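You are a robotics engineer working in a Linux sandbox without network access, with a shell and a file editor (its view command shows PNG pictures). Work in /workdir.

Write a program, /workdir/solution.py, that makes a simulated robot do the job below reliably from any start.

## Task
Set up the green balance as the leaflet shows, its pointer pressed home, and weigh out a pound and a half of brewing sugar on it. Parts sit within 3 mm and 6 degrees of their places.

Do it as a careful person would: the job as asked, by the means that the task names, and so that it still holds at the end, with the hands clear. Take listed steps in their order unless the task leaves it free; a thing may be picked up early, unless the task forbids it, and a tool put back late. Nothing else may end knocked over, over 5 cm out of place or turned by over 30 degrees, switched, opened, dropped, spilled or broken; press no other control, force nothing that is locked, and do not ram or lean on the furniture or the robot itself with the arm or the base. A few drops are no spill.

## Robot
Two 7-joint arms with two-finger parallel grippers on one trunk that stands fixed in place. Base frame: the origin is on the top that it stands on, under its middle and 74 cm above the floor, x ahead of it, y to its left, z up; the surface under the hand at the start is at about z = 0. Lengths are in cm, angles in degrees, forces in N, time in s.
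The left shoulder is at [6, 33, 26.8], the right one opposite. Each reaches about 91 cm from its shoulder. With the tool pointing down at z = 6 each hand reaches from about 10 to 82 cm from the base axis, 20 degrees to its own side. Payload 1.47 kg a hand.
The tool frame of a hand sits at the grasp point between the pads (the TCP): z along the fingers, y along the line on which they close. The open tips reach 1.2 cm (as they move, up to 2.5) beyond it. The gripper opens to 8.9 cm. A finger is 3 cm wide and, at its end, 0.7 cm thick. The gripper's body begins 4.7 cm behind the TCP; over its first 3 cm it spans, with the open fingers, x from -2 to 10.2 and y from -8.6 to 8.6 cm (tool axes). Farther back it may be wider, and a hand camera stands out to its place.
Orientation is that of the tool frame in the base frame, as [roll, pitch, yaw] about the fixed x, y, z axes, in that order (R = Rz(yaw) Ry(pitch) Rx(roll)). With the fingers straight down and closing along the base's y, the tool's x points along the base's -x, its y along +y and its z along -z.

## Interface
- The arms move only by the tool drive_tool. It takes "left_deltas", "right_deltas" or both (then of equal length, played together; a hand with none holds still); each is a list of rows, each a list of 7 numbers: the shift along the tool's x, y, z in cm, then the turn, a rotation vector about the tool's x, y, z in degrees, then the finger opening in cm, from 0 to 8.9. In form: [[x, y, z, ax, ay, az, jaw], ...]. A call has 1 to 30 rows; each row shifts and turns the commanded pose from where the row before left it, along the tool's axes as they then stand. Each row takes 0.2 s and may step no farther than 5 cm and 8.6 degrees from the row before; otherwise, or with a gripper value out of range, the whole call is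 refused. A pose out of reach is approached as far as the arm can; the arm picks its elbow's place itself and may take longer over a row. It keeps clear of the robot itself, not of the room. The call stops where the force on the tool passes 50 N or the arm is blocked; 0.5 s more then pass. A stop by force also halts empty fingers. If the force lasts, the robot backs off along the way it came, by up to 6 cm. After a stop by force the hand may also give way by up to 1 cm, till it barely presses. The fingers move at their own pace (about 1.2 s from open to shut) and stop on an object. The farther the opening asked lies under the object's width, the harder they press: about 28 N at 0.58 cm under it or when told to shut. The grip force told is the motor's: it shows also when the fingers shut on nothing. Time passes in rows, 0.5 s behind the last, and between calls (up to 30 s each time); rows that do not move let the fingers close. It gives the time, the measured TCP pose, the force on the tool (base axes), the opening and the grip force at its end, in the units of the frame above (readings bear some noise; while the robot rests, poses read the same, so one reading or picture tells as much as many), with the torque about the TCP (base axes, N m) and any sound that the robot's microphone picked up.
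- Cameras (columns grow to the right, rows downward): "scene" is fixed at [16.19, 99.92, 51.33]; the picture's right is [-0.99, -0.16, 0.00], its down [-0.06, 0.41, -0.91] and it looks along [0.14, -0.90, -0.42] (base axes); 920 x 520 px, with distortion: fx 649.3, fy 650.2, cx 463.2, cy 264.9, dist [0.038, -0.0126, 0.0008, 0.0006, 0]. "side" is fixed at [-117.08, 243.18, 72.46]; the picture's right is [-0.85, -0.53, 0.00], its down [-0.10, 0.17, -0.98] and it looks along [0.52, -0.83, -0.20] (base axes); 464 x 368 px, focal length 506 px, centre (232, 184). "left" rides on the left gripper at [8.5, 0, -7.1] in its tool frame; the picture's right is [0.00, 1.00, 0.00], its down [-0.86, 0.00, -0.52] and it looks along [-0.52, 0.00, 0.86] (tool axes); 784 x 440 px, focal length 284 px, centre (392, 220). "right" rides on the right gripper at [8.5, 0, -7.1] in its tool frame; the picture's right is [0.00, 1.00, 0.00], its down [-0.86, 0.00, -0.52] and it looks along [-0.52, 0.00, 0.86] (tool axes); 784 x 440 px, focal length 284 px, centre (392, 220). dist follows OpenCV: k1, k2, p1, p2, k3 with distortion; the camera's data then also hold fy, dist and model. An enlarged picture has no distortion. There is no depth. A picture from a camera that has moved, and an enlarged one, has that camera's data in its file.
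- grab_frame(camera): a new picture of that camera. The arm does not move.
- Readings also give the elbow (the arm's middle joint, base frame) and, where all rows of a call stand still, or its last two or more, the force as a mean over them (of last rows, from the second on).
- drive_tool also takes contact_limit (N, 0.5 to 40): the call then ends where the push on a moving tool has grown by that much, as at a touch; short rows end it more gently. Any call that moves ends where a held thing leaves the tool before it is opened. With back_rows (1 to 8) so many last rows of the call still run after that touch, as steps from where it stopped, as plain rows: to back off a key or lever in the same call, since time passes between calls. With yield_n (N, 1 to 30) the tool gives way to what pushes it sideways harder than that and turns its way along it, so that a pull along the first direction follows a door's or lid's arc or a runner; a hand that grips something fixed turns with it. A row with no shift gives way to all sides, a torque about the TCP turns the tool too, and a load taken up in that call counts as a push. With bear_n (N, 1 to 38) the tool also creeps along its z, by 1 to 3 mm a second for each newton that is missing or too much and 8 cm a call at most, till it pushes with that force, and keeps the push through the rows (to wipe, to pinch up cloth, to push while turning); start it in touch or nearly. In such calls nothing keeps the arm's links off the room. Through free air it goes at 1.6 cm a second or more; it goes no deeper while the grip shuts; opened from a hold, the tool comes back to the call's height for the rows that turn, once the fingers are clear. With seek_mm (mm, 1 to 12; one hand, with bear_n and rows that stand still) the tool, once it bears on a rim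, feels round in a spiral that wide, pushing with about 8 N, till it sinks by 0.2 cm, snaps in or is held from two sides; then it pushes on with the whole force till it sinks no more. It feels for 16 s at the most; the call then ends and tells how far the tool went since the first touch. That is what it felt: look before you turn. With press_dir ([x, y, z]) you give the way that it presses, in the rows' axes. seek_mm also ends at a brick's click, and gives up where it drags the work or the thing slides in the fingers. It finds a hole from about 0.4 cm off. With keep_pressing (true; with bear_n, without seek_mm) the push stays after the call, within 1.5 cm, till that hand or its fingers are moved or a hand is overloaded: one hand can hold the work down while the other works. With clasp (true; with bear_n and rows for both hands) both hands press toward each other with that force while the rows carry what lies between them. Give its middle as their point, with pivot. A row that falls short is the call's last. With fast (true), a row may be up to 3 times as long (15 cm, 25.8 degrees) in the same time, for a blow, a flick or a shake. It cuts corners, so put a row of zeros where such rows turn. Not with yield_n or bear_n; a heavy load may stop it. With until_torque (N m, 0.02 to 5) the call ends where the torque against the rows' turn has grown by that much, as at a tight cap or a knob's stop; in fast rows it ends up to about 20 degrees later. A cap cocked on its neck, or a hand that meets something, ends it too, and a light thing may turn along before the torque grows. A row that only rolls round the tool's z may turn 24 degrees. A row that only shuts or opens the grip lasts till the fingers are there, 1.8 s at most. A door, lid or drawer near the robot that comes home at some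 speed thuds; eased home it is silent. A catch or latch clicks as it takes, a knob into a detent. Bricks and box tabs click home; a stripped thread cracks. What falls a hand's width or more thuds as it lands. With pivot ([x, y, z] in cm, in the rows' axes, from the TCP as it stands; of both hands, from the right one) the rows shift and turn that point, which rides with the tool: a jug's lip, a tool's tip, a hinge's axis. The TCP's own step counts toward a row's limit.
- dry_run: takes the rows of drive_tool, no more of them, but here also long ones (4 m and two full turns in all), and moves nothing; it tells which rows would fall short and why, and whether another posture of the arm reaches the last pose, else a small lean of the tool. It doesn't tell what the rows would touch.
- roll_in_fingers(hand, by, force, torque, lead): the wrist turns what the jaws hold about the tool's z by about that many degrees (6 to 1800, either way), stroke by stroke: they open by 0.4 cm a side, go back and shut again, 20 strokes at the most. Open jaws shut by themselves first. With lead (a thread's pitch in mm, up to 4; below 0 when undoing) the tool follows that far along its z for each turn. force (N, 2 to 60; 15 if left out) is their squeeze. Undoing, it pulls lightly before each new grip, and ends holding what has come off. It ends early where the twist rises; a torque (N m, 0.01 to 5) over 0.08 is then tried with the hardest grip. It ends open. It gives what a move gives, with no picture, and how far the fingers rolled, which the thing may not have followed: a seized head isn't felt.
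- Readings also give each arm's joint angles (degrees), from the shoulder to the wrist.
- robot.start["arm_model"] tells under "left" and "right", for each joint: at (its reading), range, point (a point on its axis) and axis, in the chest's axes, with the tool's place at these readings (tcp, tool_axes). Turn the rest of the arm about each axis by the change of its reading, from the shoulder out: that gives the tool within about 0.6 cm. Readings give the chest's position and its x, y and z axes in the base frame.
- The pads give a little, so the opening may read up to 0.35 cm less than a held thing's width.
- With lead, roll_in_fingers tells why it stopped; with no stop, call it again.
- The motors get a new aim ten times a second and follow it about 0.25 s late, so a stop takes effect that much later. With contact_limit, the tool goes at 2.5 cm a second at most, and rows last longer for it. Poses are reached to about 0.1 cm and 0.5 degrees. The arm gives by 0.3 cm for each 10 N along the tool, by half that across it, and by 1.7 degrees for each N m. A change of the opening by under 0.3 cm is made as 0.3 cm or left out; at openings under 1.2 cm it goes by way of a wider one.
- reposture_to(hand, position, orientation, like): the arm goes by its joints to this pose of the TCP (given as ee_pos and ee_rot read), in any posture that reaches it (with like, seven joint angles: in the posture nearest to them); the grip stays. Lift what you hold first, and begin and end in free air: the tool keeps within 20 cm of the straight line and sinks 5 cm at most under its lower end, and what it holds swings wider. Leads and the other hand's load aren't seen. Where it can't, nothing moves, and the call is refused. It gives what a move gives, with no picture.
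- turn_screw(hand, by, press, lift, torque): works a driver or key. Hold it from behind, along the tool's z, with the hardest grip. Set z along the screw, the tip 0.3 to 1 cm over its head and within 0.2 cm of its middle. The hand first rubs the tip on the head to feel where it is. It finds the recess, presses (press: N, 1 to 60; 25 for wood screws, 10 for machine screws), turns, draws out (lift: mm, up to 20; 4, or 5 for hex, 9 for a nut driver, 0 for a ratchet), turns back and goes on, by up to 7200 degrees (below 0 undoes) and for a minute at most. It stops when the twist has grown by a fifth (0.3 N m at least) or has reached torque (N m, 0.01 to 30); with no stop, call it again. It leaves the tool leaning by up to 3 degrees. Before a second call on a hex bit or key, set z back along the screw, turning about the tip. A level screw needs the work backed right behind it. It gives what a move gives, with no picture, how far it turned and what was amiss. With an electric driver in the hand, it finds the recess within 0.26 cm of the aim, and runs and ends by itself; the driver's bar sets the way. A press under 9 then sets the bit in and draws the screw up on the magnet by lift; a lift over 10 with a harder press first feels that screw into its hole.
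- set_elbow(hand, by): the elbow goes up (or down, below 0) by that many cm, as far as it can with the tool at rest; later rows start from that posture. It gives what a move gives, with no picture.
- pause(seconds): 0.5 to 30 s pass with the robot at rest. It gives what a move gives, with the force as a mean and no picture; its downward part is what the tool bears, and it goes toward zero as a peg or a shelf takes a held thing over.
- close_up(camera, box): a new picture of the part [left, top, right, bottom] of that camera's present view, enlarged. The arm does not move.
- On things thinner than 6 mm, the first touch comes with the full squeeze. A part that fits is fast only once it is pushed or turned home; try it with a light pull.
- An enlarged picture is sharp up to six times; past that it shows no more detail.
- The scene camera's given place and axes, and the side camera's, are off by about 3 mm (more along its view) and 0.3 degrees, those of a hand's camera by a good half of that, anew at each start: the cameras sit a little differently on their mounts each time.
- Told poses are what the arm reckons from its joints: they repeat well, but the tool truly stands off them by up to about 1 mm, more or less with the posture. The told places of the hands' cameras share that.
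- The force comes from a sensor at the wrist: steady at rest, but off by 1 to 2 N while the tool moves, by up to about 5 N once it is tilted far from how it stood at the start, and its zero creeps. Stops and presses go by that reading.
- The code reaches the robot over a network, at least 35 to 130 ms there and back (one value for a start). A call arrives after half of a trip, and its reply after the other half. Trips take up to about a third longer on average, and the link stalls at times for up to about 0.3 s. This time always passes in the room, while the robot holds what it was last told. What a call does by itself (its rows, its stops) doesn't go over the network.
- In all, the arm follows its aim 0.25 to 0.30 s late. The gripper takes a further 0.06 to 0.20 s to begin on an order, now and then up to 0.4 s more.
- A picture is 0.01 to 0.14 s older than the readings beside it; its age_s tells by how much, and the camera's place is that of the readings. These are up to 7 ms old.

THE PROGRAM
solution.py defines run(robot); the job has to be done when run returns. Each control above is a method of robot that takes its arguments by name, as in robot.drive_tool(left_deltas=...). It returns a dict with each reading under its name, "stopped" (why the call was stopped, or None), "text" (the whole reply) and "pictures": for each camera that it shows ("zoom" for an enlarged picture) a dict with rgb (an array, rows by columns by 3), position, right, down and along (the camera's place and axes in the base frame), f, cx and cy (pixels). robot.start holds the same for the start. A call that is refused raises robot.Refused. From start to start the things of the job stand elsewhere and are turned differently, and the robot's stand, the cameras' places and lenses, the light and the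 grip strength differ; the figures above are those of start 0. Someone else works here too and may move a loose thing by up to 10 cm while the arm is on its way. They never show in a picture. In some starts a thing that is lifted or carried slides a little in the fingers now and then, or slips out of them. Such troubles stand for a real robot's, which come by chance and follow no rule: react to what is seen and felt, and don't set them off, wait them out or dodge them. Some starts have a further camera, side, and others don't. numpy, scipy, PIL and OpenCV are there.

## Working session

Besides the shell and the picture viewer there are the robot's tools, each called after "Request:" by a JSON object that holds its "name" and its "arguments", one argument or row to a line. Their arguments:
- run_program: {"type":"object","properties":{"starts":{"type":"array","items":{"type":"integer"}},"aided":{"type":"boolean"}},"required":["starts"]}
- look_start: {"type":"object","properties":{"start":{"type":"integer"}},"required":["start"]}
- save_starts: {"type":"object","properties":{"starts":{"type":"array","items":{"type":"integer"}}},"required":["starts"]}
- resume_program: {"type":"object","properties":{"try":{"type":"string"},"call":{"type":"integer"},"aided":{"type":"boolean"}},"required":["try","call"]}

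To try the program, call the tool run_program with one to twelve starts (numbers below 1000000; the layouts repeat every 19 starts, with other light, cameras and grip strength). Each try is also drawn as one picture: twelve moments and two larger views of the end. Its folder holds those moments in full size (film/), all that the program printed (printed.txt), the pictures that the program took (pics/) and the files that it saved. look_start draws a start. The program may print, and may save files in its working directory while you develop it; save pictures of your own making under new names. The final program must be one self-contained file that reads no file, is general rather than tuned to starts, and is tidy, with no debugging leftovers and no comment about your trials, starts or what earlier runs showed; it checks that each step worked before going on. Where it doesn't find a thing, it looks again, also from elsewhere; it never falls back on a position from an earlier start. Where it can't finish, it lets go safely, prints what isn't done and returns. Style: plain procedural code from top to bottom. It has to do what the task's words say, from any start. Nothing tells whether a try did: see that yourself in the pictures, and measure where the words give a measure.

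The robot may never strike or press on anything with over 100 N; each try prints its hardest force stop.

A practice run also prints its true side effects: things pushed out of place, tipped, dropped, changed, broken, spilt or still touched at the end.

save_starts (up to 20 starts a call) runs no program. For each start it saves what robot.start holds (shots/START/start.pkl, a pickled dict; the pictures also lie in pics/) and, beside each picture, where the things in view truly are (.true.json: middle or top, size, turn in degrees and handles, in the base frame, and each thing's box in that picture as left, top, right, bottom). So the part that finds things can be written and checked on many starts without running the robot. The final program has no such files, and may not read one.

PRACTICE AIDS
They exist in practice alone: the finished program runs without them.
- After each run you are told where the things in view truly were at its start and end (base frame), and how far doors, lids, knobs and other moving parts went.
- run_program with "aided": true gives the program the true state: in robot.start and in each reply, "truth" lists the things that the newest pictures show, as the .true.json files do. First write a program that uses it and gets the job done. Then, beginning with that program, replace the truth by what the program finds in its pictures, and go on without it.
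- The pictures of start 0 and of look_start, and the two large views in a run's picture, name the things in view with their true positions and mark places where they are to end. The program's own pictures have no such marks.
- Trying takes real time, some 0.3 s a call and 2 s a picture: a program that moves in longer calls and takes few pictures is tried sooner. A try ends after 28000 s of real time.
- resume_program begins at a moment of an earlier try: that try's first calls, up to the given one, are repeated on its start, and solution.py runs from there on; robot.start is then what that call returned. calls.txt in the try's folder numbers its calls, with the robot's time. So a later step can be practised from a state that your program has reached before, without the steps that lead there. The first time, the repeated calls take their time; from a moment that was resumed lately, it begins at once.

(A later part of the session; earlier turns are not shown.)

```bash
cd /workdir && cat src/h_steps.py dev/dbg.py
```

```text
# ---------------------------------------------------------------------------------------------
# Handling a part
# ---------------------------------------------------------------------------------------------

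def holding(state, plan):
    return (abs(state.reading[plan.hand + "_width"] - plan.width - 0.15) < 0.42
            and state.reading[plan.hand + "_gripper_force"] > 5)


def let_go(state, hand):
    set_jaws(state, hand, max(state.opening[hand] + SQUEEZE, state.reading[hand + "_width"]) + RELEASE)
    rise(state, hand, 6)


def pick_up(state, part, plan):
    """Takes the part as planned and lifts it clear; gives whether it is in the hand."""
    hand = plan.hand
    stand_aside(state, OTHER[hand])
    if travel(state, hand, shifted(plan.pick, plan.way_in + 2 * Z), plan.opening):
        return False
    view = picture(state, hand, part.last_seen, part.kind.size.max() + 6)
    pose, support = fit(part.kind.shape, part.pose, [view], bodies(state, part),
                        (0.15, 0.15, 0, 0, 0, 3))
    if support < 0.2 or length(carried(pose, part.kind.middle) - part.last_seen) > 0.6:
        return False
    pick = pose @ inverse(plan.hold)
    entry = shifted(pick, plan.way_in)
    if not (move(state, hand, entry) or move(state, hand, pick, 0.4, 5)):
        set_jaws(state, hand, plan.width - SQUEEZE)
        for shift in (0.5 * Z, plan.way_up):
            if not holding(state, plan) or move(state, hand, shifted(pick, shift), 0.4, 15):
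                break
        else:
            part.pose = None
            return True
        set_jaws(state, hand, plan.opening)
    move(state, hand, entry, touch=15)
    return False


def measure_hold(state, part, plan):
    """Sees with both cameras how the part sits in the fingers, and keeps that in the plan."""
    shape, hand_pose = part.kind.shape, tool(state, plan.hand)
    expected = hand_pose @ plan.hold
    target = carried(expected, part.kind.middle) - 2 * Z
    views = [picture(state, hand, target, part.kind.size.max() + 8) for hand in SIDES]
    for view in views:
        register(state, view, bodies(state)[1:] + [placed(shape, expected)])
    spread = np.array([0.3, 0.05, 0.3, 1, 6, 1])
    pose, support = best_fit(shape, expected, views, bodies(state), spread, hand_pose[:3, :3])
    if support > 0.2:
        plan.hold = inverse(hand_pose) @ pose


def nearest_goal(part, plan, hand_pose):
    """The plan's goal, for a round part turned about its axis as the part is now."""
    if part.kind.turns is not ROUND:
        return plan.goal
    return plan.goal @ frame(axes=turn(bearing((inverse(plan.goal) @ hand_pose @ plan.hold)[:, 0]) * Z))


def lower(state, plan, place, depth):
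    """Lowers the hand to the place, slowly where the part enters its seat `depth` above it, and
    gives way where it rubs; gives how far above the place it got."""
    hand = plan.hand
    for height, step in ((depth + 0.7, 0.4), (depth + 0.3, 0.2)):
        if move(state, hand, shifted(place, height * Z), step, 4):
            return height
    for _ in range(4):
        path = [tool(state, hand)]
        for height, step in ((max(depth - 0.6, 0), 0.1), (0.3, 0.3), (-0.05, 0.1)):
            if path[-1][2, 3] > place[2, 3] + height:
                top = shifted(place, (path[-1][2, 3] - place[2, 3]) * Z)
                path += line(top, shifted(place, height * Z), step)
        stopped = drive(state, hand, path[1:], contact_limit=4)
        short = tool(state, hand)[2, 3] - place[2, 3]
        if not stopped or not holding(state, plan) or short < 0.3 or short > depth - 0.4:
            break
        place = shifted(place, 0.06 * unit(np.array(state.reading[hand + "_force"]) * [1, 1, 0]))
    return short


def put_down(state, part, plan, depth=0.6, slack=0.9):
    """Carries the held part to the plan's goal, which it enters `depth` higher, and leaves it
    there if less than the share `slack` of that depth remains; gives whether it did."""
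    hand = plan.hand
    travel(state, hand, shifted(plan.goal @ inverse(plan.hold), (depth + 2) * Z),
           load=loaded_hand(part, plan))
    for offset in [0 * X, 0 * X] + [0.15 * spoke for spoke in spokes(90, 360)]:
        part.last_seen = carried(tool(state, hand) @ plan.hold, part.kind.middle) * [1, 1, 0] + 3 * Z
        if not holding(state, plan):
            break
        measure_hold(state, part, plan)
        place = shifted(nearest_goal(part, plan, tool(state, hand)), offset) @ inverse(plan.hold)
        if not move(state, hand, shifted(place, (depth + 1.5) * Z)):
            if lower(state, plan, place, depth) < slack * depth and holding(state, plan):
                note(part, tool(state, hand) @ plan.hold)
                let_go(state, plan.hand)
                return True
        rise(state, hand, max(0.5, place[2, 3] + depth + 2 - tool(state, hand)[2, 3]))
    return False


def put_back(state, part, plan, pose):
    """Frees the hand after a failed move: a part that it still holds goes back to the pose."""
    plan.goal = pose
    if not (holding(state, plan) and put_down(state, part, plan, slack=np.inf)):
        let_go(state, plan.hand)


def shift_part(state, part, plan, *entry):
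    """Carries out a planned move; gives whether the part got to the goal."""
    origin = part.pose
    if not pick_up(state, part, plan):
        return False
    if put_down(state, part, plan, *entry):
        return True
    put_back(state, part, plan, origin)
    return False


def seat_error(state, part):
    """Measures the seated part; gives how far it is off, as a share of what is allowed."""
    seat = seat_pose(state, part, beam_tilt(state))
    middle = carried(seat, part.kind.middle)
    views = views_around(state, middle, 22)
    for view in views:
        register(state, view, bodies(state)[1:])
    pose, support = best_fit(part.kind.shape, seat, views, bodies(state, part), (0.3, 0.3, 0.2, 3, 3, 6))
    shift = carried(pose, part.kind.middle) - middle
    angle = length(swing(pose[:3, 2], Z)) if part.kind.turns is ROUND else apart(pose, seat)[1]
    note(part, pose)
    return np.inf if support < 0.25 else max(length(shift[:2]), abs(shift[2]) / 2, angle / 20) / part.play


def press_pointer(state, part):
    """Presses on the shoulder of the pointer's hub, harder each time, until it snaps home."""
    hand = nearer_hand(state, part.last_seen)
    shoulder = carried(seat_pose(state, part, 0), 2 * Z)
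    over = min((frame(shoulder + (tip(0.8) + 0.6) * Z, state.balance[:3, :3] @ turn(yaw * Z) @ DOWN)
                for yaw in (0, 180)), key=lambda pose: strain(hand, pose))
    if travel(state, hand, shifted(over, 6 * Z), 2.5) or move(state, hand, over, 0.4, 4):
        rise(state, hand, 6)
        return False
    set_jaws(state, hand, 0.8)
    for force in (12, 20, 28, 38, 38):
        play(state, hand, [frame()] * 11, bear_n=force)
        if "snap" in str(state.reading.get("heard")):
            break
    snapped = "snap" in str(state.reading.get("heard"))
    rise(state, hand, 0.6)
    set_jaws(state, hand, 2.5)
    rise(state, hand, 6)
    return snapped


def press_home(state, part):
    """Gives whether the pointer was heard to snap home, or else is seen to sit right down."""
    for _ in range(3):
        if press_pointer(state, part):
            return True
        part.seated = seat_error(state, part) < 1
        if part.seated and part.pose[2, 3] < part.seat[2] + 0.06:
            return True
        if not (part.seated or seat_part(state, part)):
            break
    return False


# ---------------------------------------------------------------------------------------------
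# The job
# ---------------------------------------------------------------------------------------------

def take_handiest(state, part):
    """Of like parts, lets this one stand for the one that is most upright."""
    alike = [other for other in state.things
             if other.kind is part.kind and not other.seated and other.pose is not None]
    other = max(alike, key=lambda other: round(other.pose[2, 2], 1), default=part)
    part.pose, other.pose = other.pose, part.pose
    part.last_seen, other.last_seen = other.last_seen, part.last_seen


def seat_part(state, part):
    """Gets the part into its seat from wherever it is; gives whether it is seen to sit there."""
    for attempt in range(14):
        take_handiest(state, part)
        if not locate(state, part):
            return False
        check_neighbours(state, part)
        plan = plan_move(state, part, part.pose, seat_goals(state, part), HARD)
        if not plan or plan.cost > EASY:
            moved, detour = part, plan_relay(state, part)
            if not plan and not detour:
                moved, detour = plan_clearing(state, part)
            if detour and (not plan or detour.cost < plan.cost - 3):
                shift_part(state, moved, detour)
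                continue
        if plan:
            before, after = (seat_pose(state, part, beam_tilt(state, *more))[2, 3] for more in ((), (part,)))
            plan.goal = shifted(plan.goal, (after - before) * Z)
            depth = part.mouth - part.seat[2] + before - plan.goal[2, 3]
            part.seated = shift_part(state, part, plan, depth, part.slack)
            if part.seated and seat_error(state, part) < 1 + 0.1 * attempt:
                return True
            part.seated = False
    return False


def do_job(state):
    """Works through the leaflet; gives what isn't done, or None."""
    if not find_balance(state):
        return "the balance was not found, so nothing is set up"
    views = calibrate(state, "right") + calibrate(state, "left")
    find_walls(state, views)
    find_missing(state, views)
    if any(thing.pose is None for thing in state.things):
        find_missing(state, views + overview(state, "left", True) + overview(state, "right", True))
    pointer = state.things[1]
    for part in state.things:
        if part.seat and not seat_part(state, part):
            return f"the {part.name} is not in its place, and the steps after it are left"
        if part is pointer and not press_home(state, pointer):
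            return "the pointer is not pressed home, and the steps after it are left"
    if seat_error(state, pointer) > 1 or abs((inverse(state.balance) @ pointer.pose)[1, 2]) > 0.04:
        return "the pointer does not stand at zero"
    return None


def set_down_anywhere(state, hand):
    """Lowers what the hand still holds until it touches, and lets go of it."""
    if state.reading[hand + "_gripper_force"] > 5:
        move(state, hand, shifted(tool(state, hand), -tool(state, hand)[2, 3] * Z), touch=4)
        let_go(state, hand)


def run(robot):
    state = SimpleNamespace(robot=robot, reading=robot.start, things=kit(), balance=None, room=None,
                            random=np.random.default_rng(0), white={},
                            opening={hand: OPEN for hand in SIDES},
                            mount={hand: frame() for hand in SIDES},
                            skew={hand: np.zeros(3) for hand in SIDES})
    try:
        undone = do_job(state)
    except robot.Refused as refusal:
        left = [part.name for part in state.things if part.seat and not part.seated]
        undone = f"a call was refused ({refusal}); not in place: {', '.join(left) or 'nothing'}"
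    for hand in SIDES if state.room else ():
        set_down_anywhere(state, hand)
        stand_aside(state, hand)
    print(f"Not done: {undone}." if undone else "The balance is set up and the sugar weighed out.")
# ---- development logging (not part of the final program)
import pickle as _pk, time as _time, traceback as _tb, os as _os
np.set_printoptions(precision=2, suppress=True, linewidth=200)
_G = SimpleNamespace(calls=[], f=None, state=None, truth=[], fits=[], arm={h: [] for h in SIDES}, t0=_time.time())
def _log(*a): print(f'[{len(_G.calls)}]', *a, file=_G.f, flush=True)
def _ps(k, P):
    if P is None: return 'None'
    return '%s tilt %.0f yaw %.0f' % (carried(P, k.middle), length(swing(P[:3, 2], Z)), bearing(P[:3, 2] if abs(P[2, 2]) < .7 else P[:3, 0]))
def _hs(P): return '%s lean %.0f@%.0f cam %.0f' % (P[:3, 3], length(swing(Z, -P[:3, 2])), bearing(-P[:3, 2]), bearing(P[:3, 0]))
_KEY = {'pan': 'brass pan', 'weight dish': 'dish'}
def _tr(th, P):
    key = 'brewing' if 'brewing' in th.name else 'granul' if 'granul' in th.name else _KEY.get(th.name, th.name)
    c = [t for t in _G.truth if key in t['name']]
    if not c: return ''
    if P is None: return 'TRUE ' + str([(t['centre'], t['tilt']) for t in c])
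    m = carried(P, th.kind.middle) + (0 if key != 'pointer' else 0); t = min(c, key=lambda t: length(t['centre'] - m))
    return 'err %s true tilt %s yaw %s' % (m - t['centre'], t['tilt'], t['yaw'])
class _Rec:
    def __init__(s, robot): s.r = robot; s.Refused = robot.Refused; s.start = robot.start
    def __getattr__(s, n):
        def call(**k):
            try: r = getattr(s.r, n)(**k)
            except s.r.Refused as e:
                _G.calls.append((n, k, None)); _log('REFUSED', n, k.get('hand'), np.array(k.get('position', 0)), str(e)[:200]); raise
            q = dict(r); q['pictures'] = {c: {**p, 'rgb': cv2.imencode('.png', p['rgb'], [cv2.IMWRITE_PNG_COMPRESSION, 1])[1]} for c, p in (r.get('pictures') or {}).items()} if not _os.environ.get('REPLAY') else {}
            _G.calls.append((n, k, q))
            if r.get('truth') and n != 'dry_run': _G.truth = r['truth']
            if 'left_elbow' in r:
                for h in SIDES: _G.arm[h].append(r[h + '_elbow'] + r[h + '_joint angles'])
            if n == 'reposture_to' and (r['stopped'] or r.get('heard')): _log('   RSTOP', k['hand'], r[k['hand'] + '_ee_pos'], r['stopped'], r.get('heard'))
            if n == 'dry_run' and 'fall short' in r['text']: _log('   dry:', r['text'][:130].replace('\n', ' '))
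            if n == 'drive_tool' and (r['stopped'] or r.get('heard') or 'bear_n' in k):
                h = 'left' if 'left_deltas' in k else 'right'
                _log('   STOP' if r['stopped'] else '   ', h, r[h + '_ee_pos'], 'F', r[h + '_force'], 'w', r[h + '_width'], (r['stopped'] or '').replace('stopped in ', '').replace('the force on the tool ', '').replace(' hand): ', ' ')[:48], r.get('heard') or '', k.get('bear_n', ''))
            return r
        return call
def _wrap(name, after):
    f = globals().get(name)
    if f is None: return
    def g(*a, **k):
        t = _time.process_time(); n = len(_G.fits); pre = after(None, None, *a) if getattr(after, 'pre', 0) else None
        r = f(*a, **k); _G.recent = _G.fits[n:]; _G.pre = pre
        after(r, _time.process_time() - t, *a); return r
    globals()[name] = g
def _sup(): return ' '.join('%.2f' % s for _, s, _ in _G.recent)
_wrap('fit', lambda r, t, *a: _G.fits.append((r[0], r[1], (a if _os.environ.get('REPLAY') and _G.keep(len(_G.calls)) else None))))
DBG = []
_wrap('refined', lambda r, t, *a: DBG.extend(r))
_wrap('find_balance', lambda r, t, s: _log('balance', r, s.balance[:3, 3], _sup(), s.white))
_wrap('calibrate', lambda r, t, s, h: _log('cal', h, s.mount[h][:3, 3], turn_of(s.mount[h][:3, :3]), 'skew', s.skew[h], 'yaw %.2f' % bearing(s.balance[:3, 0]), _sup()))
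_wrap('find_walls', lambda r, t, s, v: _log('walls', [(p @ s.balance).round(1) for p in s.room.planes[s.room.counts[0]:] if (p @ s.balance)[3] > 0]))
_wrap('search', lambda r, t, s, th, *a: (_log(' search', th.name[:12], _ps(th.kind, r), 'sup', np.array([max([d.score for d in DBG if d.flat == f], default=0) for f in (True, False)]), _tr(th, r) if len(a[0]) < 4 else '', '%.0fs' % t), DBG.clear()))
_wrap('has_moved', lambda r, t, s, th, v: r and _log(' MOVED?', th.name, _sup()))
_wrap('plan_move', lambda r, t, s, th, *a: _log(' plan', th.name[:12], '%.0fs' % t, r and '%s cost %.1f w %.1f open %.1f pick %s place %s goal %s in %s up %s' % (r.hand, r.cost, r.width, r.opening, _hs(r.pick), _hs(r.goal @ inverse(r.hold)), r.goal[:3, 3], r.way_in.round(0), r.way_up.round(0))))
_wrap('pick_up', lambda r, t, s, th, p: _log(' pick', r, _sup(), _G.recent and carried(_G.recent[0][0], th.kind.middle) - th.last_seen, 'w', s.reading[p.hand + '_width'], s.reading[p.hand + '_gripper_force']))
def _mh(r, t, s, th, p):
    if t is None: return p.hold
    D = p.hold @ inverse(_G.pre); T = tool(s, p.hand)
    _log(' hold', _sup(), 'shift', carried(p.hold, th.kind.middle) - carried(_G.pre, th.kind.middle), turn_of(D[:3, :3]).round(1), _tr(th, T @ p.hold))
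_mh.pre = 1; _wrap('measure_hold', _mh)
_wrap('lower', lambda r, t, s, p, place, d: _log(' lower short %.2f of %.2f' % (r, d), 'F', s.reading[p.hand + '_force'], 'off', (tool(s, p.hand) - place)[:2, 3]))
_wrap('put_down', lambda r, t, *a: r or _log(' put_down FAILED'))
_wrap('seat_error', lambda r, t, s, th: _log(' seat_error %.2f' % r, _sup(), carried(th.pose, th.kind.middle) - carried(seat_pose(s, th, beam_tilt(s)), th.kind.middle), _ps(th.kind, th.pose), _tr(th, th.pose)))
_wrap('seat_part', lambda r, t, s, th: _log('==', th.name, r, 't=%.0f' % s.reading['time']))
_wrap('press_pointer', lambda r, t, *a: _log('== press', r))
_wrap('drive', lambda r, t, s, h, *a: r == 'the hand fell short' and _log('   FELL SHORT', h, _hs(tool(s, h)), s.reading['text'][-150:].replace('\n', ' ')))
_job = do_job
def do_job(state):
    _G.state = state; return _job(state)
_run = run
def run(robot):
    _G.f = _G.f or open('log.txt', 'w')
    try: _run(_Rec(robot))
    except Exception:
        _log(_tb.format_exc()); print('CRASH')
    finally:
        for h in SIDES: _log('arm', h, np.min(_G.arm[h], 0).round().astype(int), np.max(_G.arm[h], 0).round().astype(int))
        _log('real %.0f cpu %.0f repostures %d' % (_time.time() - _G.t0, _time.process_time(), sum(c[0] == 'reposture_to' for c in _G.calls)))
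        if not _os.environ.get('REPLAY'):
            _pk.dump(({k: v for k, v in robot.start.items() if k != 'pictures'}, _G.calls), open('rec.pkl', 'wb'))
```

```bash
cd /workdir && cat src/c_vision.py src/d_search.py
```

```text
# ---------------------------------------------------------------------------------------------
# Pictures
# ---------------------------------------------------------------------------------------------

def ramp(values, start, end):
    return np.clip((values - start) / (end - start), 0, 1)


def colour_maps(rgb):
    """For each colour of the kit, how much every pixel of a white-balanced picture has it."""
    red, green, blue = np.log(rgb + 8).transpose(2, 0, 1)
    warm, yellow, light = red - green, green - blue, rgb.max(axis=2)
    light = light / np.percentile(rgb[::4, ::4, 1], 65)
    golden = ramp(0.12 + 0.25 * yellow - warm, -0.03, 0.03)
    wooden = cv2.dilate(ramp(warm, 0.115, 0.15), np.ones((4, 4)))
    paper = cv2.morphologyEx(light, cv2.MORPH_CLOSE, np.ones((11, 11)))
    return {"print": ramp(light / (paper + 0.01), 0.9, 0.75),
            "green": ramp(-warm, 0.03, 0.12) * ramp(yellow, -0.06, 0) * ramp(yellow, 0.45, 0.3),
            "red": ramp(warm - 1.5 * np.abs(yellow), 0.1, 0.4),
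            "blue": ramp(-yellow, 0.1, 0.25),
            "brass": ramp(yellow - np.maximum(warm, 0), 0.24, 0.45) * golden,
            "orange": ramp(warm, 0.24, 0.36) * ramp(yellow - 0.7 * warm, -0.05, 0.05) * (1 - golden),
            "cream": ramp(warm + yellow, 0.07, 0.15) * ramp(warm, -0.04, 0) * (1 - wooden)
            * ramp(yellow, 0.5, 0.35) * ramp(light, 0.5, 0.7),
            "dark": ramp(light, 0.9, 0.5) * ramp(np.hypot(warm, yellow), 0.4, 0.12)}


def view_of(picture, white, mount):
    """A picture with its colours mapped and its camera's pose corrected by the mount's error."""
    told = frame(picture["position"], np.c_[picture["right"], picture["down"], picture["along"]])
    rgb = cv2.GaussianBlur((picture["rgb"] / white).astype(np.float32), (0, 0), 0.7)
    return SimpleNamespace(told=told, pose=told @ mount, focal=picture["f"], rgb=rgb,
                           centre=np.array([picture["cx"], picture["cy"]]) - 0.5,
                           maps=colour_maps(rgb), hands=[])


def pixels(view, points):
    local = (points - view.pose[:3, 3]) @ view.pose[:3, :3]
    return view.centre + view.focal * local[..., :2] / np.maximum(local[..., 2:], 0.01)


def in_frame(view, points):
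    where = pixels(view, points)
    return ((where > 2) & (where < PICTURE - 3)).all(axis=-1)


def sampled(view, image, points):
    """The image's values where the points show."""
    where = pixels(view, points).reshape(-1, 2).astype(np.float32)
    rows = np.resize(where, (len(where) // 4096 + 1, min(len(where) + 1, 4096), 2))
    values = cv2.remap(image, rows, None, cv2.INTER_LINEAR).reshape(-1, *image.shape[2:])
    return values[:len(where)].reshape(*points.shape[:-1], *image.shape[2:])


def visible(view, points, blockers):
    return in_frame(view, points) & ~hidden(view.pose[:3, 3], points,
                                            joined(blockers + view.hands))


def probes(view, shape, blockers, scale):
    """Short lines across the shape's visible edges, and how strongly an edge shows along each."""
    rays = shape.points - view.pose[:3, 3]
    facing = np.einsum("nfk,nk->nf", shape.faces, rays) < 0
    outline = facing[:, 0] != facing[:, 1]
    crease = facing.all(axis=1) & (shape.faces.prod(axis=1).sum(axis=1) < 0.5) & (scale < 0.1)
    chosen = np.flatnonzero((outline | crease) & (shape.colours != ""))
    points, rays = shape.points[chosen], rays[chosen]
    across = np.cross(shape.tangents[chosen], unit(rays))
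    normals = unit(across) * np.sign((across * shape.faces[chosen].sum(axis=1)).sum(axis=1))[:, None]
    pixel = max(np.mean(rays @ view.pose[:3, 2]), 1) / view.focal
    scale = max(scale, 0.8 * pixel)
    clear = ~hidden(view.pose[:3, 3], points, shape)
    for side in (-1, 1):
        clear &= visible(view, points + (side * normals - 2 * unit(rays)) * (0.12 + scale / 2),
                         blockers)
    chosen, points, normals = chosen[clear], points[clear], normals[clear]
    offsets = np.linspace(-3, 3, 31) * scale
    step = max(0.2 * scale, 1.2 * pixel)
    lines = points[:, None] + normals[:, None] * offsets[:, None]
    reach = normals[:, None] * step
    contrast = length(sampled(view, view.rgb, lines + reach)
                      - sampled(view, view.rgb, lines - reach), axis=-1)
    gate = np.zeros_like(contrast)
    for colour in set(shape.colours[chosen]):
        own = shape.colours[chosen] == colour
        inside, outside = (sampled(view, view.maps[colour], lines[own] + side * 1.7 * reach[own])
                           for side in (-1, 1))
        gate[own] = np.maximum(ramp(inside - outside, 0.03, 0.35) * outline[chosen[own], None],
                               0.25 * inside * (scale < 0.1))
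    gate *= in_frame(view, lines + 2 * reach) & in_frame(view, lines - 2 * reach)
    peaks = contrast == ndimage.maximum_filter1d(contrast, 3, mode="constant", cval=np.inf)
    strengths = peaks * gate * contrast ** 2 / (contrast ** 2 + 12 ** 2)
    return SimpleNamespace(points=points, normals=normals, offsets=offsets, scale=scale,
                           strengths=strengths, outline=outline[chosen],
                           lengths=length(across[clear], axis=1), noise=np.hypot(0.04, scale / 2))


def fit(shape, pose, views, blockers, spread, start=0.4, axes=np.eye(3), camera_spread=(0,) * 6):
    """Fits the shape's edges to the views and gives its pose and the share of its outline found.

    The spreads tell how far the pose (along and about the axes) and the views' camera may be off;
    the camera's correction is made in the views themselves.
    """
    spreads = np.r_[spread, camera_spread] * np.tile(np.repeat([1, np.pi / 180], 3), 2)
    total = np.zeros(12)
    scales = [scale for scale in (0.8, 0.6, 0.4, 0.3, 0.2, 0.12, 0.07, 0.05) if scale <= start]
    for scale in scales:
        body = placed(shape, pose)
        pivot = body.points.mean(axis=0)
        lines = [probes(view, body, blockers, scale) for view in views]
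        slopes = [np.c_[line.normals @ axes, np.cross(line.points - pivot, line.normals) @ axes,
                        -line.normals @ view.pose[:3, :3],
                        np.cross(view.pose[:3, 3] - line.points, line.normals) @ view.pose[:3, :3]]
                  * spreads for view, line in zip(views, lines)]
        step = np.zeros(12)
        for _ in range(5):
            matrix, vector, found, expected = np.eye(12), -total, 0.0, 1.0
            for line, slope in zip(lines, slopes):
                misses = (line.offsets - (slope @ step)[:, None]) / line.scale
                pulls = line.strengths * np.exp(-misses ** 2 / 2) + 1e-9
                targets = pulls @ line.offsets / pulls.sum(axis=1)
                sure = pulls.max(axis=1)
                weights = sure * line.lengths / line.noise ** 2
                matrix += slope.T @ (slope * weights[:, None])
                vector = vector + slope.T @ (weights * targets)
                near = line.strengths * np.exp(-(misses * line.scale / (0.1 + line.scale / 2)) ** 2)
                found += near.max(axis=1) @ (line.lengths * line.outline)
                expected += line.lengths @ line.outline
            step = np.linalg.solve(matrix, vector)
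        total += step
        step = step * spreads
        pose = shifted(turned(pose, np.degrees(axes @ step[3:6]), pivot), axes @ step[:3])
        for view in views:
            view.pose = view.pose @ frame(step[6:9], turn(np.degrees(step[9:])))
    return pose, found / expected


def best_fit(shape, pose, views, blockers, spread, axes=np.eye(3)):
    """The fit next to the expected pose, unless one farther off is clearly better."""
    near, far = (fit(shape, pose, views, blockers, spread, start, axes) for start in (0.2, 0.8))
    return far if far[1] > near[1] + 0.03 else near


# ---------------------------------------------------------------------------------------------
# Finding things in pictures
# ---------------------------------------------------------------------------------------------

FOUND = 0.3


def among(thing, things):
    return any(thing is other for other in things)


def bodies(state, *but):
    """The balance and the things whose places are known, as they stand."""
    return [placed(balance_shape(state.tilt), state.balance)] + [
        placed(thing.kind.shape, thing.pose) for thing in state.things
        if thing.pose is not None and not among(thing, but)]


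def tilt_with(state, *more):
    """Which way the seated parts, and these as well, tip the beam."""
    loads = [thing.seat.pounds * thing.seat.place[1] for thing in state.things
             if thing.seated or among(thing, more)]
    return int(np.sign(round(sum(loads), 3)))


def seat_rise(part, tilt):
    return -tilt * part.seat.place[1] * np.sin(np.radians(BEAM_SWING)) * Z


def seat_pose(state, part):
    return state.balance @ frame(part.seat.place + seat_rise(part, state.tilt))


def tip_beam(state, tilt):
    """Notes the beam's tilt; the seated parts go with it."""
    for part in state.things:
        if part.seated:
            part.pose = shifted(part.pose, seat_rise(part, tilt - state.tilt))
    state.tilt = tilt


def ground(state, points):
    """The height of the board or the table under the points."""
    local = carried(inverse(state.balance), points) * [1, 1, 0]
    return BOARD_TOP * (distances(local, BOARD) < 0)


def rolled_up(sort, pose):
    """A round part's pose, turned about its axis so that its y lies level."""
    return pose @ frame(axes=turn(bearing(pose[2]) * Z)) if sort.turns is ROUND else pose


def laid_flat(state, sort, pose):
    """The nearest pose in which the part lies flat on the board or the table."""
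    pose, middle = rolled_up(sort, pose), carried(pose, sort.middle)
    up = max([*sort.rests, *-np.array(sort.rests)], key=lambda up: pose[2, :3] @ up)
    level = turned(pose, swing(pose[:3, :3] @ up, Z), middle)
    drop = carried(level, sort.shape.points)[:, 2].min() - ground(state, middle[None])[0]
    return shifted(level, -drop * Z)


def footing(state, thing, pose):
    """How well the thing could stay in the pose: 1 where it is held up on all sides, less where it
    would tip, and 0 in mid-air or inside another thing."""
    body, middle = placed(thing.kind.shape, pose), carried(pose, thing.kind.middle)
    others = joined(bodies(state, thing) + [placed(BOARD, state.balance)])
    points = np.vstack([body.points, (body.points + middle) / 2])
    own = np.minimum(distances(points, others), points[:, 2])
    gaps = np.r_[own, distances(others.points, body)]
    if gaps.min() > 0.6 or (own < -0.6).mean() > 0.02:
        return 0.0
    contacts = np.vstack([points, others.points])[gaps < gaps.min() + 0.4] - middle
    overhang = (contacts @ np.transpose(spokes(30, 360))).min(axis=0).max()
    return 1 - 0.3 * ramp(overhang, 0, 1)


def refined(state, thing, pose, views):
    """Fits the thing to the views, once freely and once lying flat, which is the likelier."""
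    sort, blockers = thing.kind, bodies(state, thing)
    free, support = fit(sort.shape, pose, views, blockers, (1, 1, 0.3, 5, 5, 20))
    flat, backing = fit(sort.shape, laid_flat(state, sort, free), views, blockers, (1, 1, 0, 0, 0, 20))
    return [SimpleNamespace(pose=pose, flat=pose is flat,
                            score=(share > FOUND) * share * odds * footing(state, thing, pose))
            for pose, share, odds in ((rolled_up(sort, free), support, 1), (flat, backing, 1.35))]


def coloured_points(state, thing, views):
    """Points in free space that have the thing's colour in most views that show them."""
    grid = np.mgrid[-28:41:0.7, -62:52:0.7, 0.4:18:0.7].reshape(3, -1).T
    points = carried(state.balance, grid)
    votes = np.array([sampled(view, cv2.dilate(view.maps[thing.kind.colour], np.ones((3, 3))), points)
                      > 0.5 for view in views])
    framed = np.array([in_frame(view, points) for view in views])
    chosen = np.flatnonzero(votes.sum(axis=0) >= np.maximum(2, 0.4 * framed.sum(axis=0)))
    known = bodies(state, thing) + [placed(BOARD, state.balance), state.room]
    kept = []
    for batch in np.array_split(chosen, len(chosen) // 3000 + 1):
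        batch = batch[distances(points[batch], joined(known)) > 0.1]
        seen = np.array([visible(view, points[batch], known) for view in views])
        if thing.kind.colour == "cream":
            for view, row in zip(views, seen):
                eye = view.pose[:3, 3]
                behind = eye + (points[batch] - eye) * eye[2] / (eye[2] - points[batch, 2:])
                row &= ~hidden(eye, behind, state.room)
        count = (seen & votes[:, batch]).sum(axis=0)
        kept.append(points[batch[count >= np.maximum(2, 0.7 * seen.sum(axis=0))]])
    return np.vstack(kept)


def cover(sort, views, middles, axes):
    """For many poses at once: how much of the part has its colour, less its surroundings."""
    picks = np.linspace(0, len(sort.shape.points) - 1, 60).astype(int)
    edge = sort.shape.points[picks] - sort.middle
    inner = edge * np.resize([0.9, 0.75, 0.5], (60, 1))
    outer = edge + 0.9 * unit(sort.shape.faces[picks].sum(axis=1))
    points = middles[:, None] + np.vstack([inner, outer]) @ axes.transpose(0, 2, 1)
    values = np.array([sampled(view, view.maps[sort.colour], points) for view in views])
    framed = np.array([in_frame(view, points) for view in views])
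    shares = values.sum(axis=0) / np.maximum(framed.sum(axis=0), 2)
    return shares[:, :60].mean(axis=1) - (shares[:, 60:] ** 2).mean(axis=1)


def guesses(state, thing, points, views, up):
    """Likely poses among the points, best first: at rest with `up` upward, or anyhow if None."""
    sort, known, random, count = thing.kind, joined(bodies(state, thing)), state.random, 2000
    cells = np.unique(points // 5, axis=0, return_inverse=True)[1].ravel()
    odds = 1 / np.bincount(cells)[cells] ** 0.7
    middles = points[random.choice(len(points), count, p=odds / odds.sum())]
    if up is None:
        axes, free = Rotation.random(count, random).as_matrix(), np.ones(3)
    else:
        axes, free = turn(np.outer(random.uniform(0, 360, count), Z)) @ turn(swing(up, Z)), Z
    for wobble, modes in ((1.0, 12), (1.0, 6), (0.7, 4), (0.4, 3), (0.2, 3)):
        middles = middles + random.normal(0, 0.6 * wobble, middles.shape)
        axes = turn(random.normal(0, 14 * wobble, middles.shape) * free) @ axes
        if up is not None:
            middles[:, 2] = ground(state, middles) + sort.size @ up / 2
        scores = cover(sort, views, middles, axes) - (distances(middles, known) < 0)
        left, groups = np.argsort(-scores), []
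        while len(left) and len(groups) < modes:
            near = length(middles[left] - middles[left[0]], axis=1) < 4
            groups.append(np.resize(left[near][:8], 200))
            left = left[~near]
        best = [(scores[group[0]], frame(middles[group[0]], axes[group[0]]) @ frame(-sort.middle))
                for group in groups]
        middles, axes = middles[np.concatenate(groups)], axes[np.concatenate(groups)]
    return [pose for score, pose in best if score > max(0.15, 0.6 * best[0][0])]


def right_way_up(state, thing, pose, views):
    """Of the poses with the same outline, the one whose print agrees with the views."""
    options = [pose] + [pose @ turned(frame(), flip, thing.kind.middle) for flip in thing.kind.flips]
    errors = np.zeros(len(options))
    for (index, option), area, view in itertools.product(enumerate(options), thing.kind.patches, views):
        points = carried(option, area.points)
        facing = unit(view.pose[:3, 3] - points[0]) @ option[:3, :3] @ area.normal
        seen = visible(view, points, bodies(state, thing)) if facing > 0.55 else np.zeros(1)
        if seen.mean() > 0.6:
            share = sampled(view, view.maps[area.colour], points[seen]).mean()
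            errors[index] += (share - area.share) ** 2 * facing * view.focal
    return options[np.argmin(errors - [0.01 * option[2, 2] for option in options])]


def search(state, thing, views, hints=()):
    """Looks for the thing at the hinted poses and all over the views; gives its pose, or None."""
    points = coloured_points(state, thing, views)
    poses = list(hints)
    for up in (Z, X, None) if len(points) else ():
        poses += guesses(state, thing, points, views, up)
    fits = [result for pose in poses for result in refined(state, thing, pose, views)]
    best = max(fits, key=lambda result: result.score, default=None)
    if best is None or best.score == 0:
        return None
    for axis in () if best.flat else spokes(60, 360):
        pose = turned(best.pose, 12 * axis, carried(best.pose, thing.kind.middle))
        fits += refined(state, thing, pose, views)
    return right_way_up(state, thing, max(fits, key=lambda result: result.score).pose, views)
```

```bash
cd /workdir && cat src/e_motion.py src/f_look.py
```

```text
# ---------------------------------------------------------------------------------------------
# Moving the hands
# ---------------------------------------------------------------------------------------------

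LOW_FLOOR, HIGH_FLOOR = 3.5, 14.5
ROBOT = joined([solid("", ring(8, 0, 12) + foot, ring(8, 60, 12) + foot, spacing=2)
                for foot in ([0, 0, 0], [6, 33, 0], [6, -33, 0])])


def tool(state, hand):
    """The measured pose of the hand."""
    axes = Rotation.from_euler("xyz", state.reading[hand + "_ee_rot"], degrees=True).as_matrix()
    return frame(state.reading[hand + "_ee_pos"] + state.skew[hand], axes)


def hand_body(state, hand):
    opening = np.clip(round(state.reading[hand + "_width"], 1), 0, OPEN)
    return placed(hand_shape(opening), tool(state, hand))


def wrist(hand, poses):
    """Where the wrist lies from the shoulder, for one pose of the hand or many."""
    return poses[..., :3, 3] - 25 * poses[..., :3, 2] - SHOULDERS[hand]


def twist_of(hand, poses):
    """How far the wrist is turned from the middle of its range."""
    yaw = np.arctan2(-poses[..., 1, 0] - poses[..., 0, 1], poses[..., 1, 1] - poses[..., 0, 0])
    azimuth = bearing(poses[..., :3, 3] - SHOULDERS[hand])
    return wrap(np.degrees(yaw) - azimuth - 175 * SIDES[hand])


def line(start, end, step=3.0, sweep=7.0):
    distance, angle = apart(start, end)
    count = int(np.ceil(max(distance / step, angle / sweep) - 1e-6))
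    vector = turn_of(start[:3, :3].T @ end[:3, :3])
    return [frame(start[:3, 3] + share * (end - start)[:3, 3], start[:3, :3] @ turn(share * vector))
            for share in np.linspace(0, 1, count + 1)[1:]]


def arc(hand, start, end, step, sweep):
    """Poses from start to end on a way round the shoulder."""
    ends = []
    for pose in (start, end):
        out = pose[:3, 3] - SHOULDERS[hand]
        yaw = twist_of(hand, pose) + bearing(out) + 175 * SIDES[hand]
        ends.append(np.r_[length(out[:2]), bearing(out), out[2], yaw, swing(Z, -pose[:3, 2])])
    change = ends[1] - ends[0]
    distance = length([change[0], np.radians(change[1]) * max(ends[0][0], ends[1][0]), change[2]])
    count = int(np.ceil(max(distance / step, (abs(change[3]) + length(change[4:])) / sweep) - 1e-6))
    return [frame(SHOULDERS[hand] + turn(azimuth * Z) @ [reach, 0, height],
                  turn(lean) @ turn(yaw * Z) @ DOWN)
            for reach, azimuth, height, yaw, *lean in np.linspace(*ends, count + 1)[1:]]


def gap(body, obstacles):
    """The least distance between the body and the obstacles, as far as it is under 1.5 cm."""
    least = 1.5
    low, high = body.points.min(axis=0) - least, body.points.max(axis=0) + least
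    middle, half = (low + high) / 2, (high - low) / 2
    for other in obstacles:
        beyond = other.planes @ [*middle, 1] - np.abs(other.planes[:, :3]) @ half
        if least > -0.3 and per_solid(np.maximum, beyond, other).min() < 0:
            near = other.points[(np.abs(other.points - middle) < half).all(axis=1)]
            least = min(least, distances(body.points, other).min(),
                        distances(near, body).min(initial=least))
    return least


def surroundings(state, hand, *but):
    idle = placed(hand_shape(OPEN), lookout(state, OTHER[hand]))
    return bodies(state, *but) + [state.room, ROBOT, idle]


def rows_through(poses, opening):
    steps = [inverse(before) @ after for before, after in zip(poses, poses[1:])]
    return [np.r_[step[:3, 3], turn_of(step[:3, :3]), opening].tolist() for step in steps]


def play(state, hand, poses, **options):
    rows = rows_through(poses, state.opening[hand])
    state.reading = state.robot.drive_tool(**{hand + "_deltas": rows}, **options)


def drive(state, hand, path, **guard):
    """Moves the hand through the poses; gives why it didn't get to the last one, or None."""
    for first in range(0, len(path), 26):
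        now, ahead = tool(state, hand), path[first:first + 26]
        play(state, hand, [now, *line(now, ahead[0], 4.9, 8.5), *ahead[1:], ahead[-1], ahead[-1]],
             **guard)
        distance, angle = apart(ahead[-1], tool(state, hand))
        if state.reading["stopped"] or distance > 0.8 or angle > 3:
            return state.reading["stopped"] or "the hand fell short"
    return None


def move(state, hand, pose, step=0.5, touch=6):
    """Moves the hand straight to the pose, but no farther than to a touch."""
    return drive(state, hand, line(tool(state, hand), pose, step, 4), contact_limit=touch)


def rise(state, hand, height):
    return move(state, hand, shifted(tool(state, hand), height * Z), touch=15)


def change_height(state, hand, pose):
    """Takes the hand briskly up, or gently down, to the pose."""
    climb = (pose - tool(state, hand))[2, 3]
    if climb > 0.3:
        return drive(state, hand, line(tool(state, hand), pose, 2))
    return move(state, hand, pose) if climb < -0.3 else None


def set_jaws(state, hand, opening):
    state.opening[hand] = float(np.clip(opening, 0, OPEN))
    play(state, hand, [frame()] * 4)


def arm_at(state, hand, angles):
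    """The pose of the hand and the place of the elbow at these joint angles."""
    model = state.robot.start["arm_model"][hand]
    links = [frame(state.robot.start["chest position"])]
    for axes, point in zip(turn((angles - model["at"])[:, None] * model["axis"]), model["point"]):
        links.append(links[-1] @ frame(point - axes @ point, axes))
    return (links[-1] @ frame(model["tcp"], np.transpose(model["tool_axes"])),
            carried(links[3], model["point"][3]))


def posture(state, hand, pose):
    """Joint angles for the pose that have the elbow high, and no farther out than the shoulder."""
    low, high = np.transpose(state.robot.start["arm_model"][hand]["range"]) + [[4], [-4]]
    present = np.clip(state.reading[hand + "_joint angles"], low + 1, high - 1)

    def misses(angles):
        reached, elbow = arm_at(state, hand, angles)
        return np.r_[((reached - pose)[:3] * [100, 100, 100, 5]).ravel(), (angles - present) / 60,
                     angles[2] / 30, max(0, SIDES[hand] * (elbow - SHOULDERS[hand])[1] - 1)]

    return optimize.least_squares(misses, present, bounds=(low, high), ftol=1e-3).x


def glide(state, hand, start, end):
    """Takes the hand round through free air; gives why it didn't get to the end, or None."""
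    for pose in arc(hand, start, end, 12, 32):
        angles = Rotation.from_matrix(pose[:3, :3]).as_euler("xyz", degrees=True)
        try:
            state.reading = state.robot.reposture_to(
                hand=hand, position=(pose[:3, 3] - state.skew[hand]).tolist(),
                orientation=angles.tolist(), like=posture(state, hand, pose).tolist())
            stopped = state.reading["stopped"]
        except state.robot.Refused:
            stopped = move(state, hand, pose, touch=10)
        if stopped:
            return stopped
    return None


def at_height(pose, height):
    return shifted(pose, (height - pose[2, 3]) * Z)


def clear_height(moving, pose, obstacles, floor):
    """How low the pose may come down from above with the moving shape well clear of everything."""
    lowest = np.ceil(floor + pose[2, 3] - carried(pose, moving.points)[:, 2].min())
    for height in lowest + np.arange(24, -1, -2):
        if gap(placed(moving, at_height(pose, height)), obstacles) < 1.3:
            return min(height + 2, 40)
    return lowest


def travel(state, hand, end, opening=OPEN, load=None):
    """Takes the hand up, over everything and gently down to the end. A load is carried no higher
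    than it must be, as long as the places of all other things are known."""
    moving, start, obstacles = load or hand_shape(opening), tool(state, hand), surroundings(state, hand)
    low = load and sum(thing.pose is None for thing in state.things) == 1
    poses = [start, *arc(hand, start, at_height(end, start[2, 3]), 2.5, 12)[:-1], end]
    needs = [clear_height(moving, pose, obstacles, LOW_FLOOR if low else HIGH_FLOOR) for pose in poses]
    needs[0], needs[-1] = max(needs[0], start[2, 3]), max(needs[-1], end[2, 3])
    heights = [min(max(needs[:leg + 2]), max(needs[leg:])) if low else max(needs)
               for leg in range(len(poses) - 1)]
    for height, legs in itertools.groupby(range(len(heights)), key=heights.__getitem__):
        legs = list(legs)
        first, last = at_height(poses[legs[0]], height), at_height(poses[legs[-1] + 1], height)
        stopped = change_height(state, hand, first)
        if not load and opening != state.opening[hand]:
            set_jaws(state, hand, opening)
        stopped = stopped or glide(state, hand, first, last)
        if stopped:
            return stopped
    return change_height(state, hand, end)


def eye_pose(hand, eye, roll=0.0):
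    """The hand's pose that has its camera look down and a little ahead from the eye, or from as
    near to it as the arm reaches."""
    out = (eye - SHOULDERS[hand]) * [1, 1, 0]
    eye = eye - unit(out) * max(0, length(out) + eye[2] / 2 - 70)
    yaw = SIDES[hand] * max(0, SIDES[hand] * bearing(out) + 25)
    axes = turn(roll * X) @ turn(yaw * Z) @ turn(20 * Y) @ DOWN
    return frame(eye - axes @ CAMERA[:3, 3], axes)


def lookout(state, hand):
    """Where the idle hand waits, with the balance in its camera's view."""
    return eye_pose(hand, carried(state.balance, [2, 34 * SIDES[hand], 37]), -20 * SIDES[hand])


def stand_aside(state, hand):
    if apart(tool(state, hand), lookout(state, hand))[0] > 1:
        travel(state, hand, lookout(state, hand))


# ---------------------------------------------------------------------------------------------
# Looking around
# ---------------------------------------------------------------------------------------------

def picture(state, hand, target=None, span=None):
    """A view from the hand's camera: all of it, or enlarged to `span` cm high around the target."""
    if target is None:
        taken = state.robot.grab_frame(camera=hand)["pictures"][hand]
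    else:
        local = carried(inverse(tool(state, hand) @ CAMERA), target)
        depth = max(local[2], 1)
        half = PICTURE / 2 * np.clip(span * FOCAL / depth / PICTURE[1], 1 / 6, 1)
        centre = np.clip(PICTURE / 2 + FOCAL * local[:2] / depth, half, PICTURE - half)
        part = np.r_[centre - half, centre + half].astype(int).tolist()
        taken = state.robot.close_up(camera=hand, box=part)["pictures"]["zoom"]
    view = view_of(taken, state.white[hand], state.mount[hand])
    view.pose = shifted(view.pose, state.skew[hand])
    view.hands = [hand_body(state, side) for side in SIDES]
    return view


def view_from(state, hand, spot, target=None, span=None):
    """Takes the camera to a spot in the balance's frame and gives its view from there."""
    stand_aside(state, OTHER[hand])
    travel(state, hand, eye_pose(hand, carried(state.balance, spot)))
    return picture(state, hand, target, span)


def register(state, view, blockers):
    """Corrects the view's pose by what it shows of the balance."""
    fit(balance_shape(state.tilt), state.balance, [view], blockers, (0,) * 6, 0.2,
        camera_spread=(0.04, 0.04, 0.04, 0.05, 0.05, 0.05))


def green_base(views):
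    """The rough pose of the balance: where the views best show a green oblong like its base."""
    grid = np.mgrid[5:75:0.5, -55:55:0.5, 2.7:3][:, :, :, 0].transpose(1, 2, 0)
    around = np.mgrid[-18:18.1:0.5, -18:18.1:0.5].transpose(1, 2, 0)
    green = np.mean([sampled(view, view.maps["green"], grid) for view in views], axis=0)
    options = []
    for yaw in range(-40, 41, 4):
        local = np.abs(around @ turn(yaw * Z)[:2, :2])
        template = 2.0 * (local < [5, 13.5]).all(axis=2) - (local < [7, 15.5]).all(axis=2)
        match = cv2.filter2D(green, -1, template, borderType=cv2.BORDER_CONSTANT)
        options.append((match.max(), yaw, *grid.reshape(-1, 3)[match.argmax(), :2]))
    _, yaw, x, y = max(options)
    return frame([x, y, 0], turn(yaw * Z))


def find_balance(state):
    """Finds the balance from one height after another, and takes the cameras' white from the
    grey board around it."""
    for ahead, height in ((36, 48), (30, 42), (44, 54), (28, 56)):
        for hand, side in SIDES.items():
            glide(state, hand, tool(state, hand), eye_pose(hand, np.r_[ahead, 24 * side, height]))
            state.white[hand] = np.array([1.06, 1.0, 0.94])
        views = [picture(state, hand) for hand in SIDES]
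        board = carried(green_base(views), corners(range(-10, 21), range(-38, 39), [BOARD_TOP]))
        for hand, view in zip(SIDES, views):
            greys = np.vstack([sampled(view, view.rgb, board)[in_frame(view, board)], 0 * X]) + 1
            state.white[hand] *= np.median(greys / greys[:, 1:2], axis=0)
        views = [picture(state, hand) for hand in SIDES]
        rough = green_base(views)
        fits = [fit(balance_shape(0), rough @ frame(along * Y), [view], [], (2, 2, 0, 0, 0, 5), 0.8)
                for view in views for along in (-2, 0, 2)]
        state.balance, support = max(fits, key=lambda result: result[1])
        if support > FOUND:
            state.room = placed(LEAFLET, state.balance)
            return True
    return False


def calibrate(state, hand):
    """Learns how the hand's camera sits and how the hand stands off, by viewing the balance with
    the wrist turned either way; gives views of the hand's half of the bench."""
    side = SIDES[hand]
    stand_aside(state, OTHER[hand])
    close = []
    for yaw, spot in ((180, (4, 3 * side, 28)), (180, (4, -6 * side, 40)), (10, (-4, 0, 28))):
        axes = turn(yaw * side * Z) @ turn(10 * Y) @ DOWN
        travel(state, hand, frame(carried(state.balance, spot) - axes @ CAMERA[:3, 3], axes))
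        close.append(picture(state, hand, carried(state.balance, 5 * Z), 19))
    wide = overview(state, hand)
    pose, _ = fit(balance_shape(0), state.balance, close + wide, [], (1, 1, 0, 0, 0, 0.3), 0.6,
                  camera_spread=(0.2, 0.2, 0.3, 0.2, 0.2, 0.2))
    state.mount[hand] = inverse(wide[0].told) @ wide[0].pose
    state.skew[hand] = state.balance[:3, 3] - pose[:3, 3]
    state.balance = frame(state.balance[:3, 3], pose[:3, :3])
    for view in wide:
        view.pose = shifted(view.pose, state.skew[hand])
    return wide


def overview(state, hand, again=False):
    spots = ((-3, 2), (15, 20), (2, 32)) if again else ((12, 5), (-2, 18), (11, 35))
    return [view_from(state, hand, (x, y * SIDES[hand], 46)) for x, y in spots]


def find_walls(state, views):
    """Adds a wall to the room on each side where the wood of the bench ends at a pale surface."""
    solids = [LEAFLET]
    for out, across, start in ((X, Y, 24), (Y, X, 42), (-Y, X, 42)):
        reaches = np.arange(start, start + 45, 0.5)
        along = np.r_[-50:-30, 30:45] if out is X else np.arange(-15, 15)
        points = carried(state.balance, reaches[:, None, None] * out + along[:, None] * across)
        seen = np.array([visible(view, points.reshape(-1, 3), [state.room]) for view in views])
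        pale = np.array([sampled(view, view.maps["cream"], points) for view in views])
        seen = seen.reshape(pale.shape)
        shares = (pale * seen).sum(axis=(0, 2)) / (seen.sum(axis=(0, 2)) + 1)
        wall = np.convolve(shares > 0.35, np.ones(8), "valid") == 8
        if wall.any():
            near = reaches[wall.argmax()] - 1.5
            solids.append(placed(box("", [near, near + 20], [-90, 90], [-5, 90], 30),
                                 frame(axes=turn(bearing(out) * Z))))
    state.room = placed(joined(solids), state.balance)


def note(thing, pose):
    thing.pose = pose
    if pose is not None:
        thing.last_seen = carried(pose, thing.kind.middle)


def find_missing(state, views):
    """Looks for every thing whose place isn't known, the large ones first."""
    for thing in sorted(state.things, key=lambda thing: -thing.kind.size.prod()):
        if thing.pose is None:
            note(thing, search(state, thing, views))


def nearer_hand(state, point):
    return "left" if carried(inverse(state.balance), point)[1] > -1 else "right"


def views_around(state, point, span, spin=0):
    """Three views of the point from above and around it, enlarged to the span."""
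    hand = nearer_hand(state, point)
    side = SIDES[hand]
    x, y, _ = carried(inverse(state.balance), point)
    middle = np.array([np.clip(x - 2, 0, 9), side * np.clip(side * y, 0, 33), 40])
    return [view_from(state, hand, middle + turn((spin + angle) * Z) @ X * [11, 13 * side, 0],
                      point, span) for angle in (120, 240, 0)]


def look_closely(state, thing, spin):
    """Measures the thing's pose from enlarged views that have it in their middle."""
    for _ in range(2):
        aim = thing.last_seen
        views = views_around(state, aim, thing.kind.size.max() + 8, spin)
        note(thing, search(state, thing, views, [thing.pose]))
        if length(thing.last_seen - aim) < 3:
            break


def locate(state, thing):
    """Finds the thing: where it was, then around there, then all over the bench."""
    for attempt in range(5):
        if attempt in (1, 3) and thing.last_seen is not None:
            find_missing(state, views_around(state, thing.last_seen, 40, 20 * attempt))
        elif attempt:
            find_missing(state, [view for hand in SIDES
                                 for view in overview(state, hand, attempt < 3)])
        if thing.pose is not None:
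            look_closely(state, thing, 30 * attempt)
        if thing.pose is not None:
            return True
    return False


def has_moved(state, thing, view):
    """Whether the view shows that the thing is no longer where it was."""
    others = bodies(state, thing)
    if visible(view, carried(thing.pose, thing.kind.shape.points), others).mean() < 0.7:
        return False
    return fit(thing.kind.shape, thing.pose, [view], others, (0.1, 0.1, 0, 0, 0, 2), 0.2)[1] < 0.2


def check_neighbours(state, thing):
    """Finds again those of the other loose things that have been moved."""
    view = picture(state, nearer_hand(state, thing.last_seen))
    for other in state.things:
        if other is not thing and other.pose is not None and not other.seated:
            if has_moved(state, other, view):
                locate(state, other)
```

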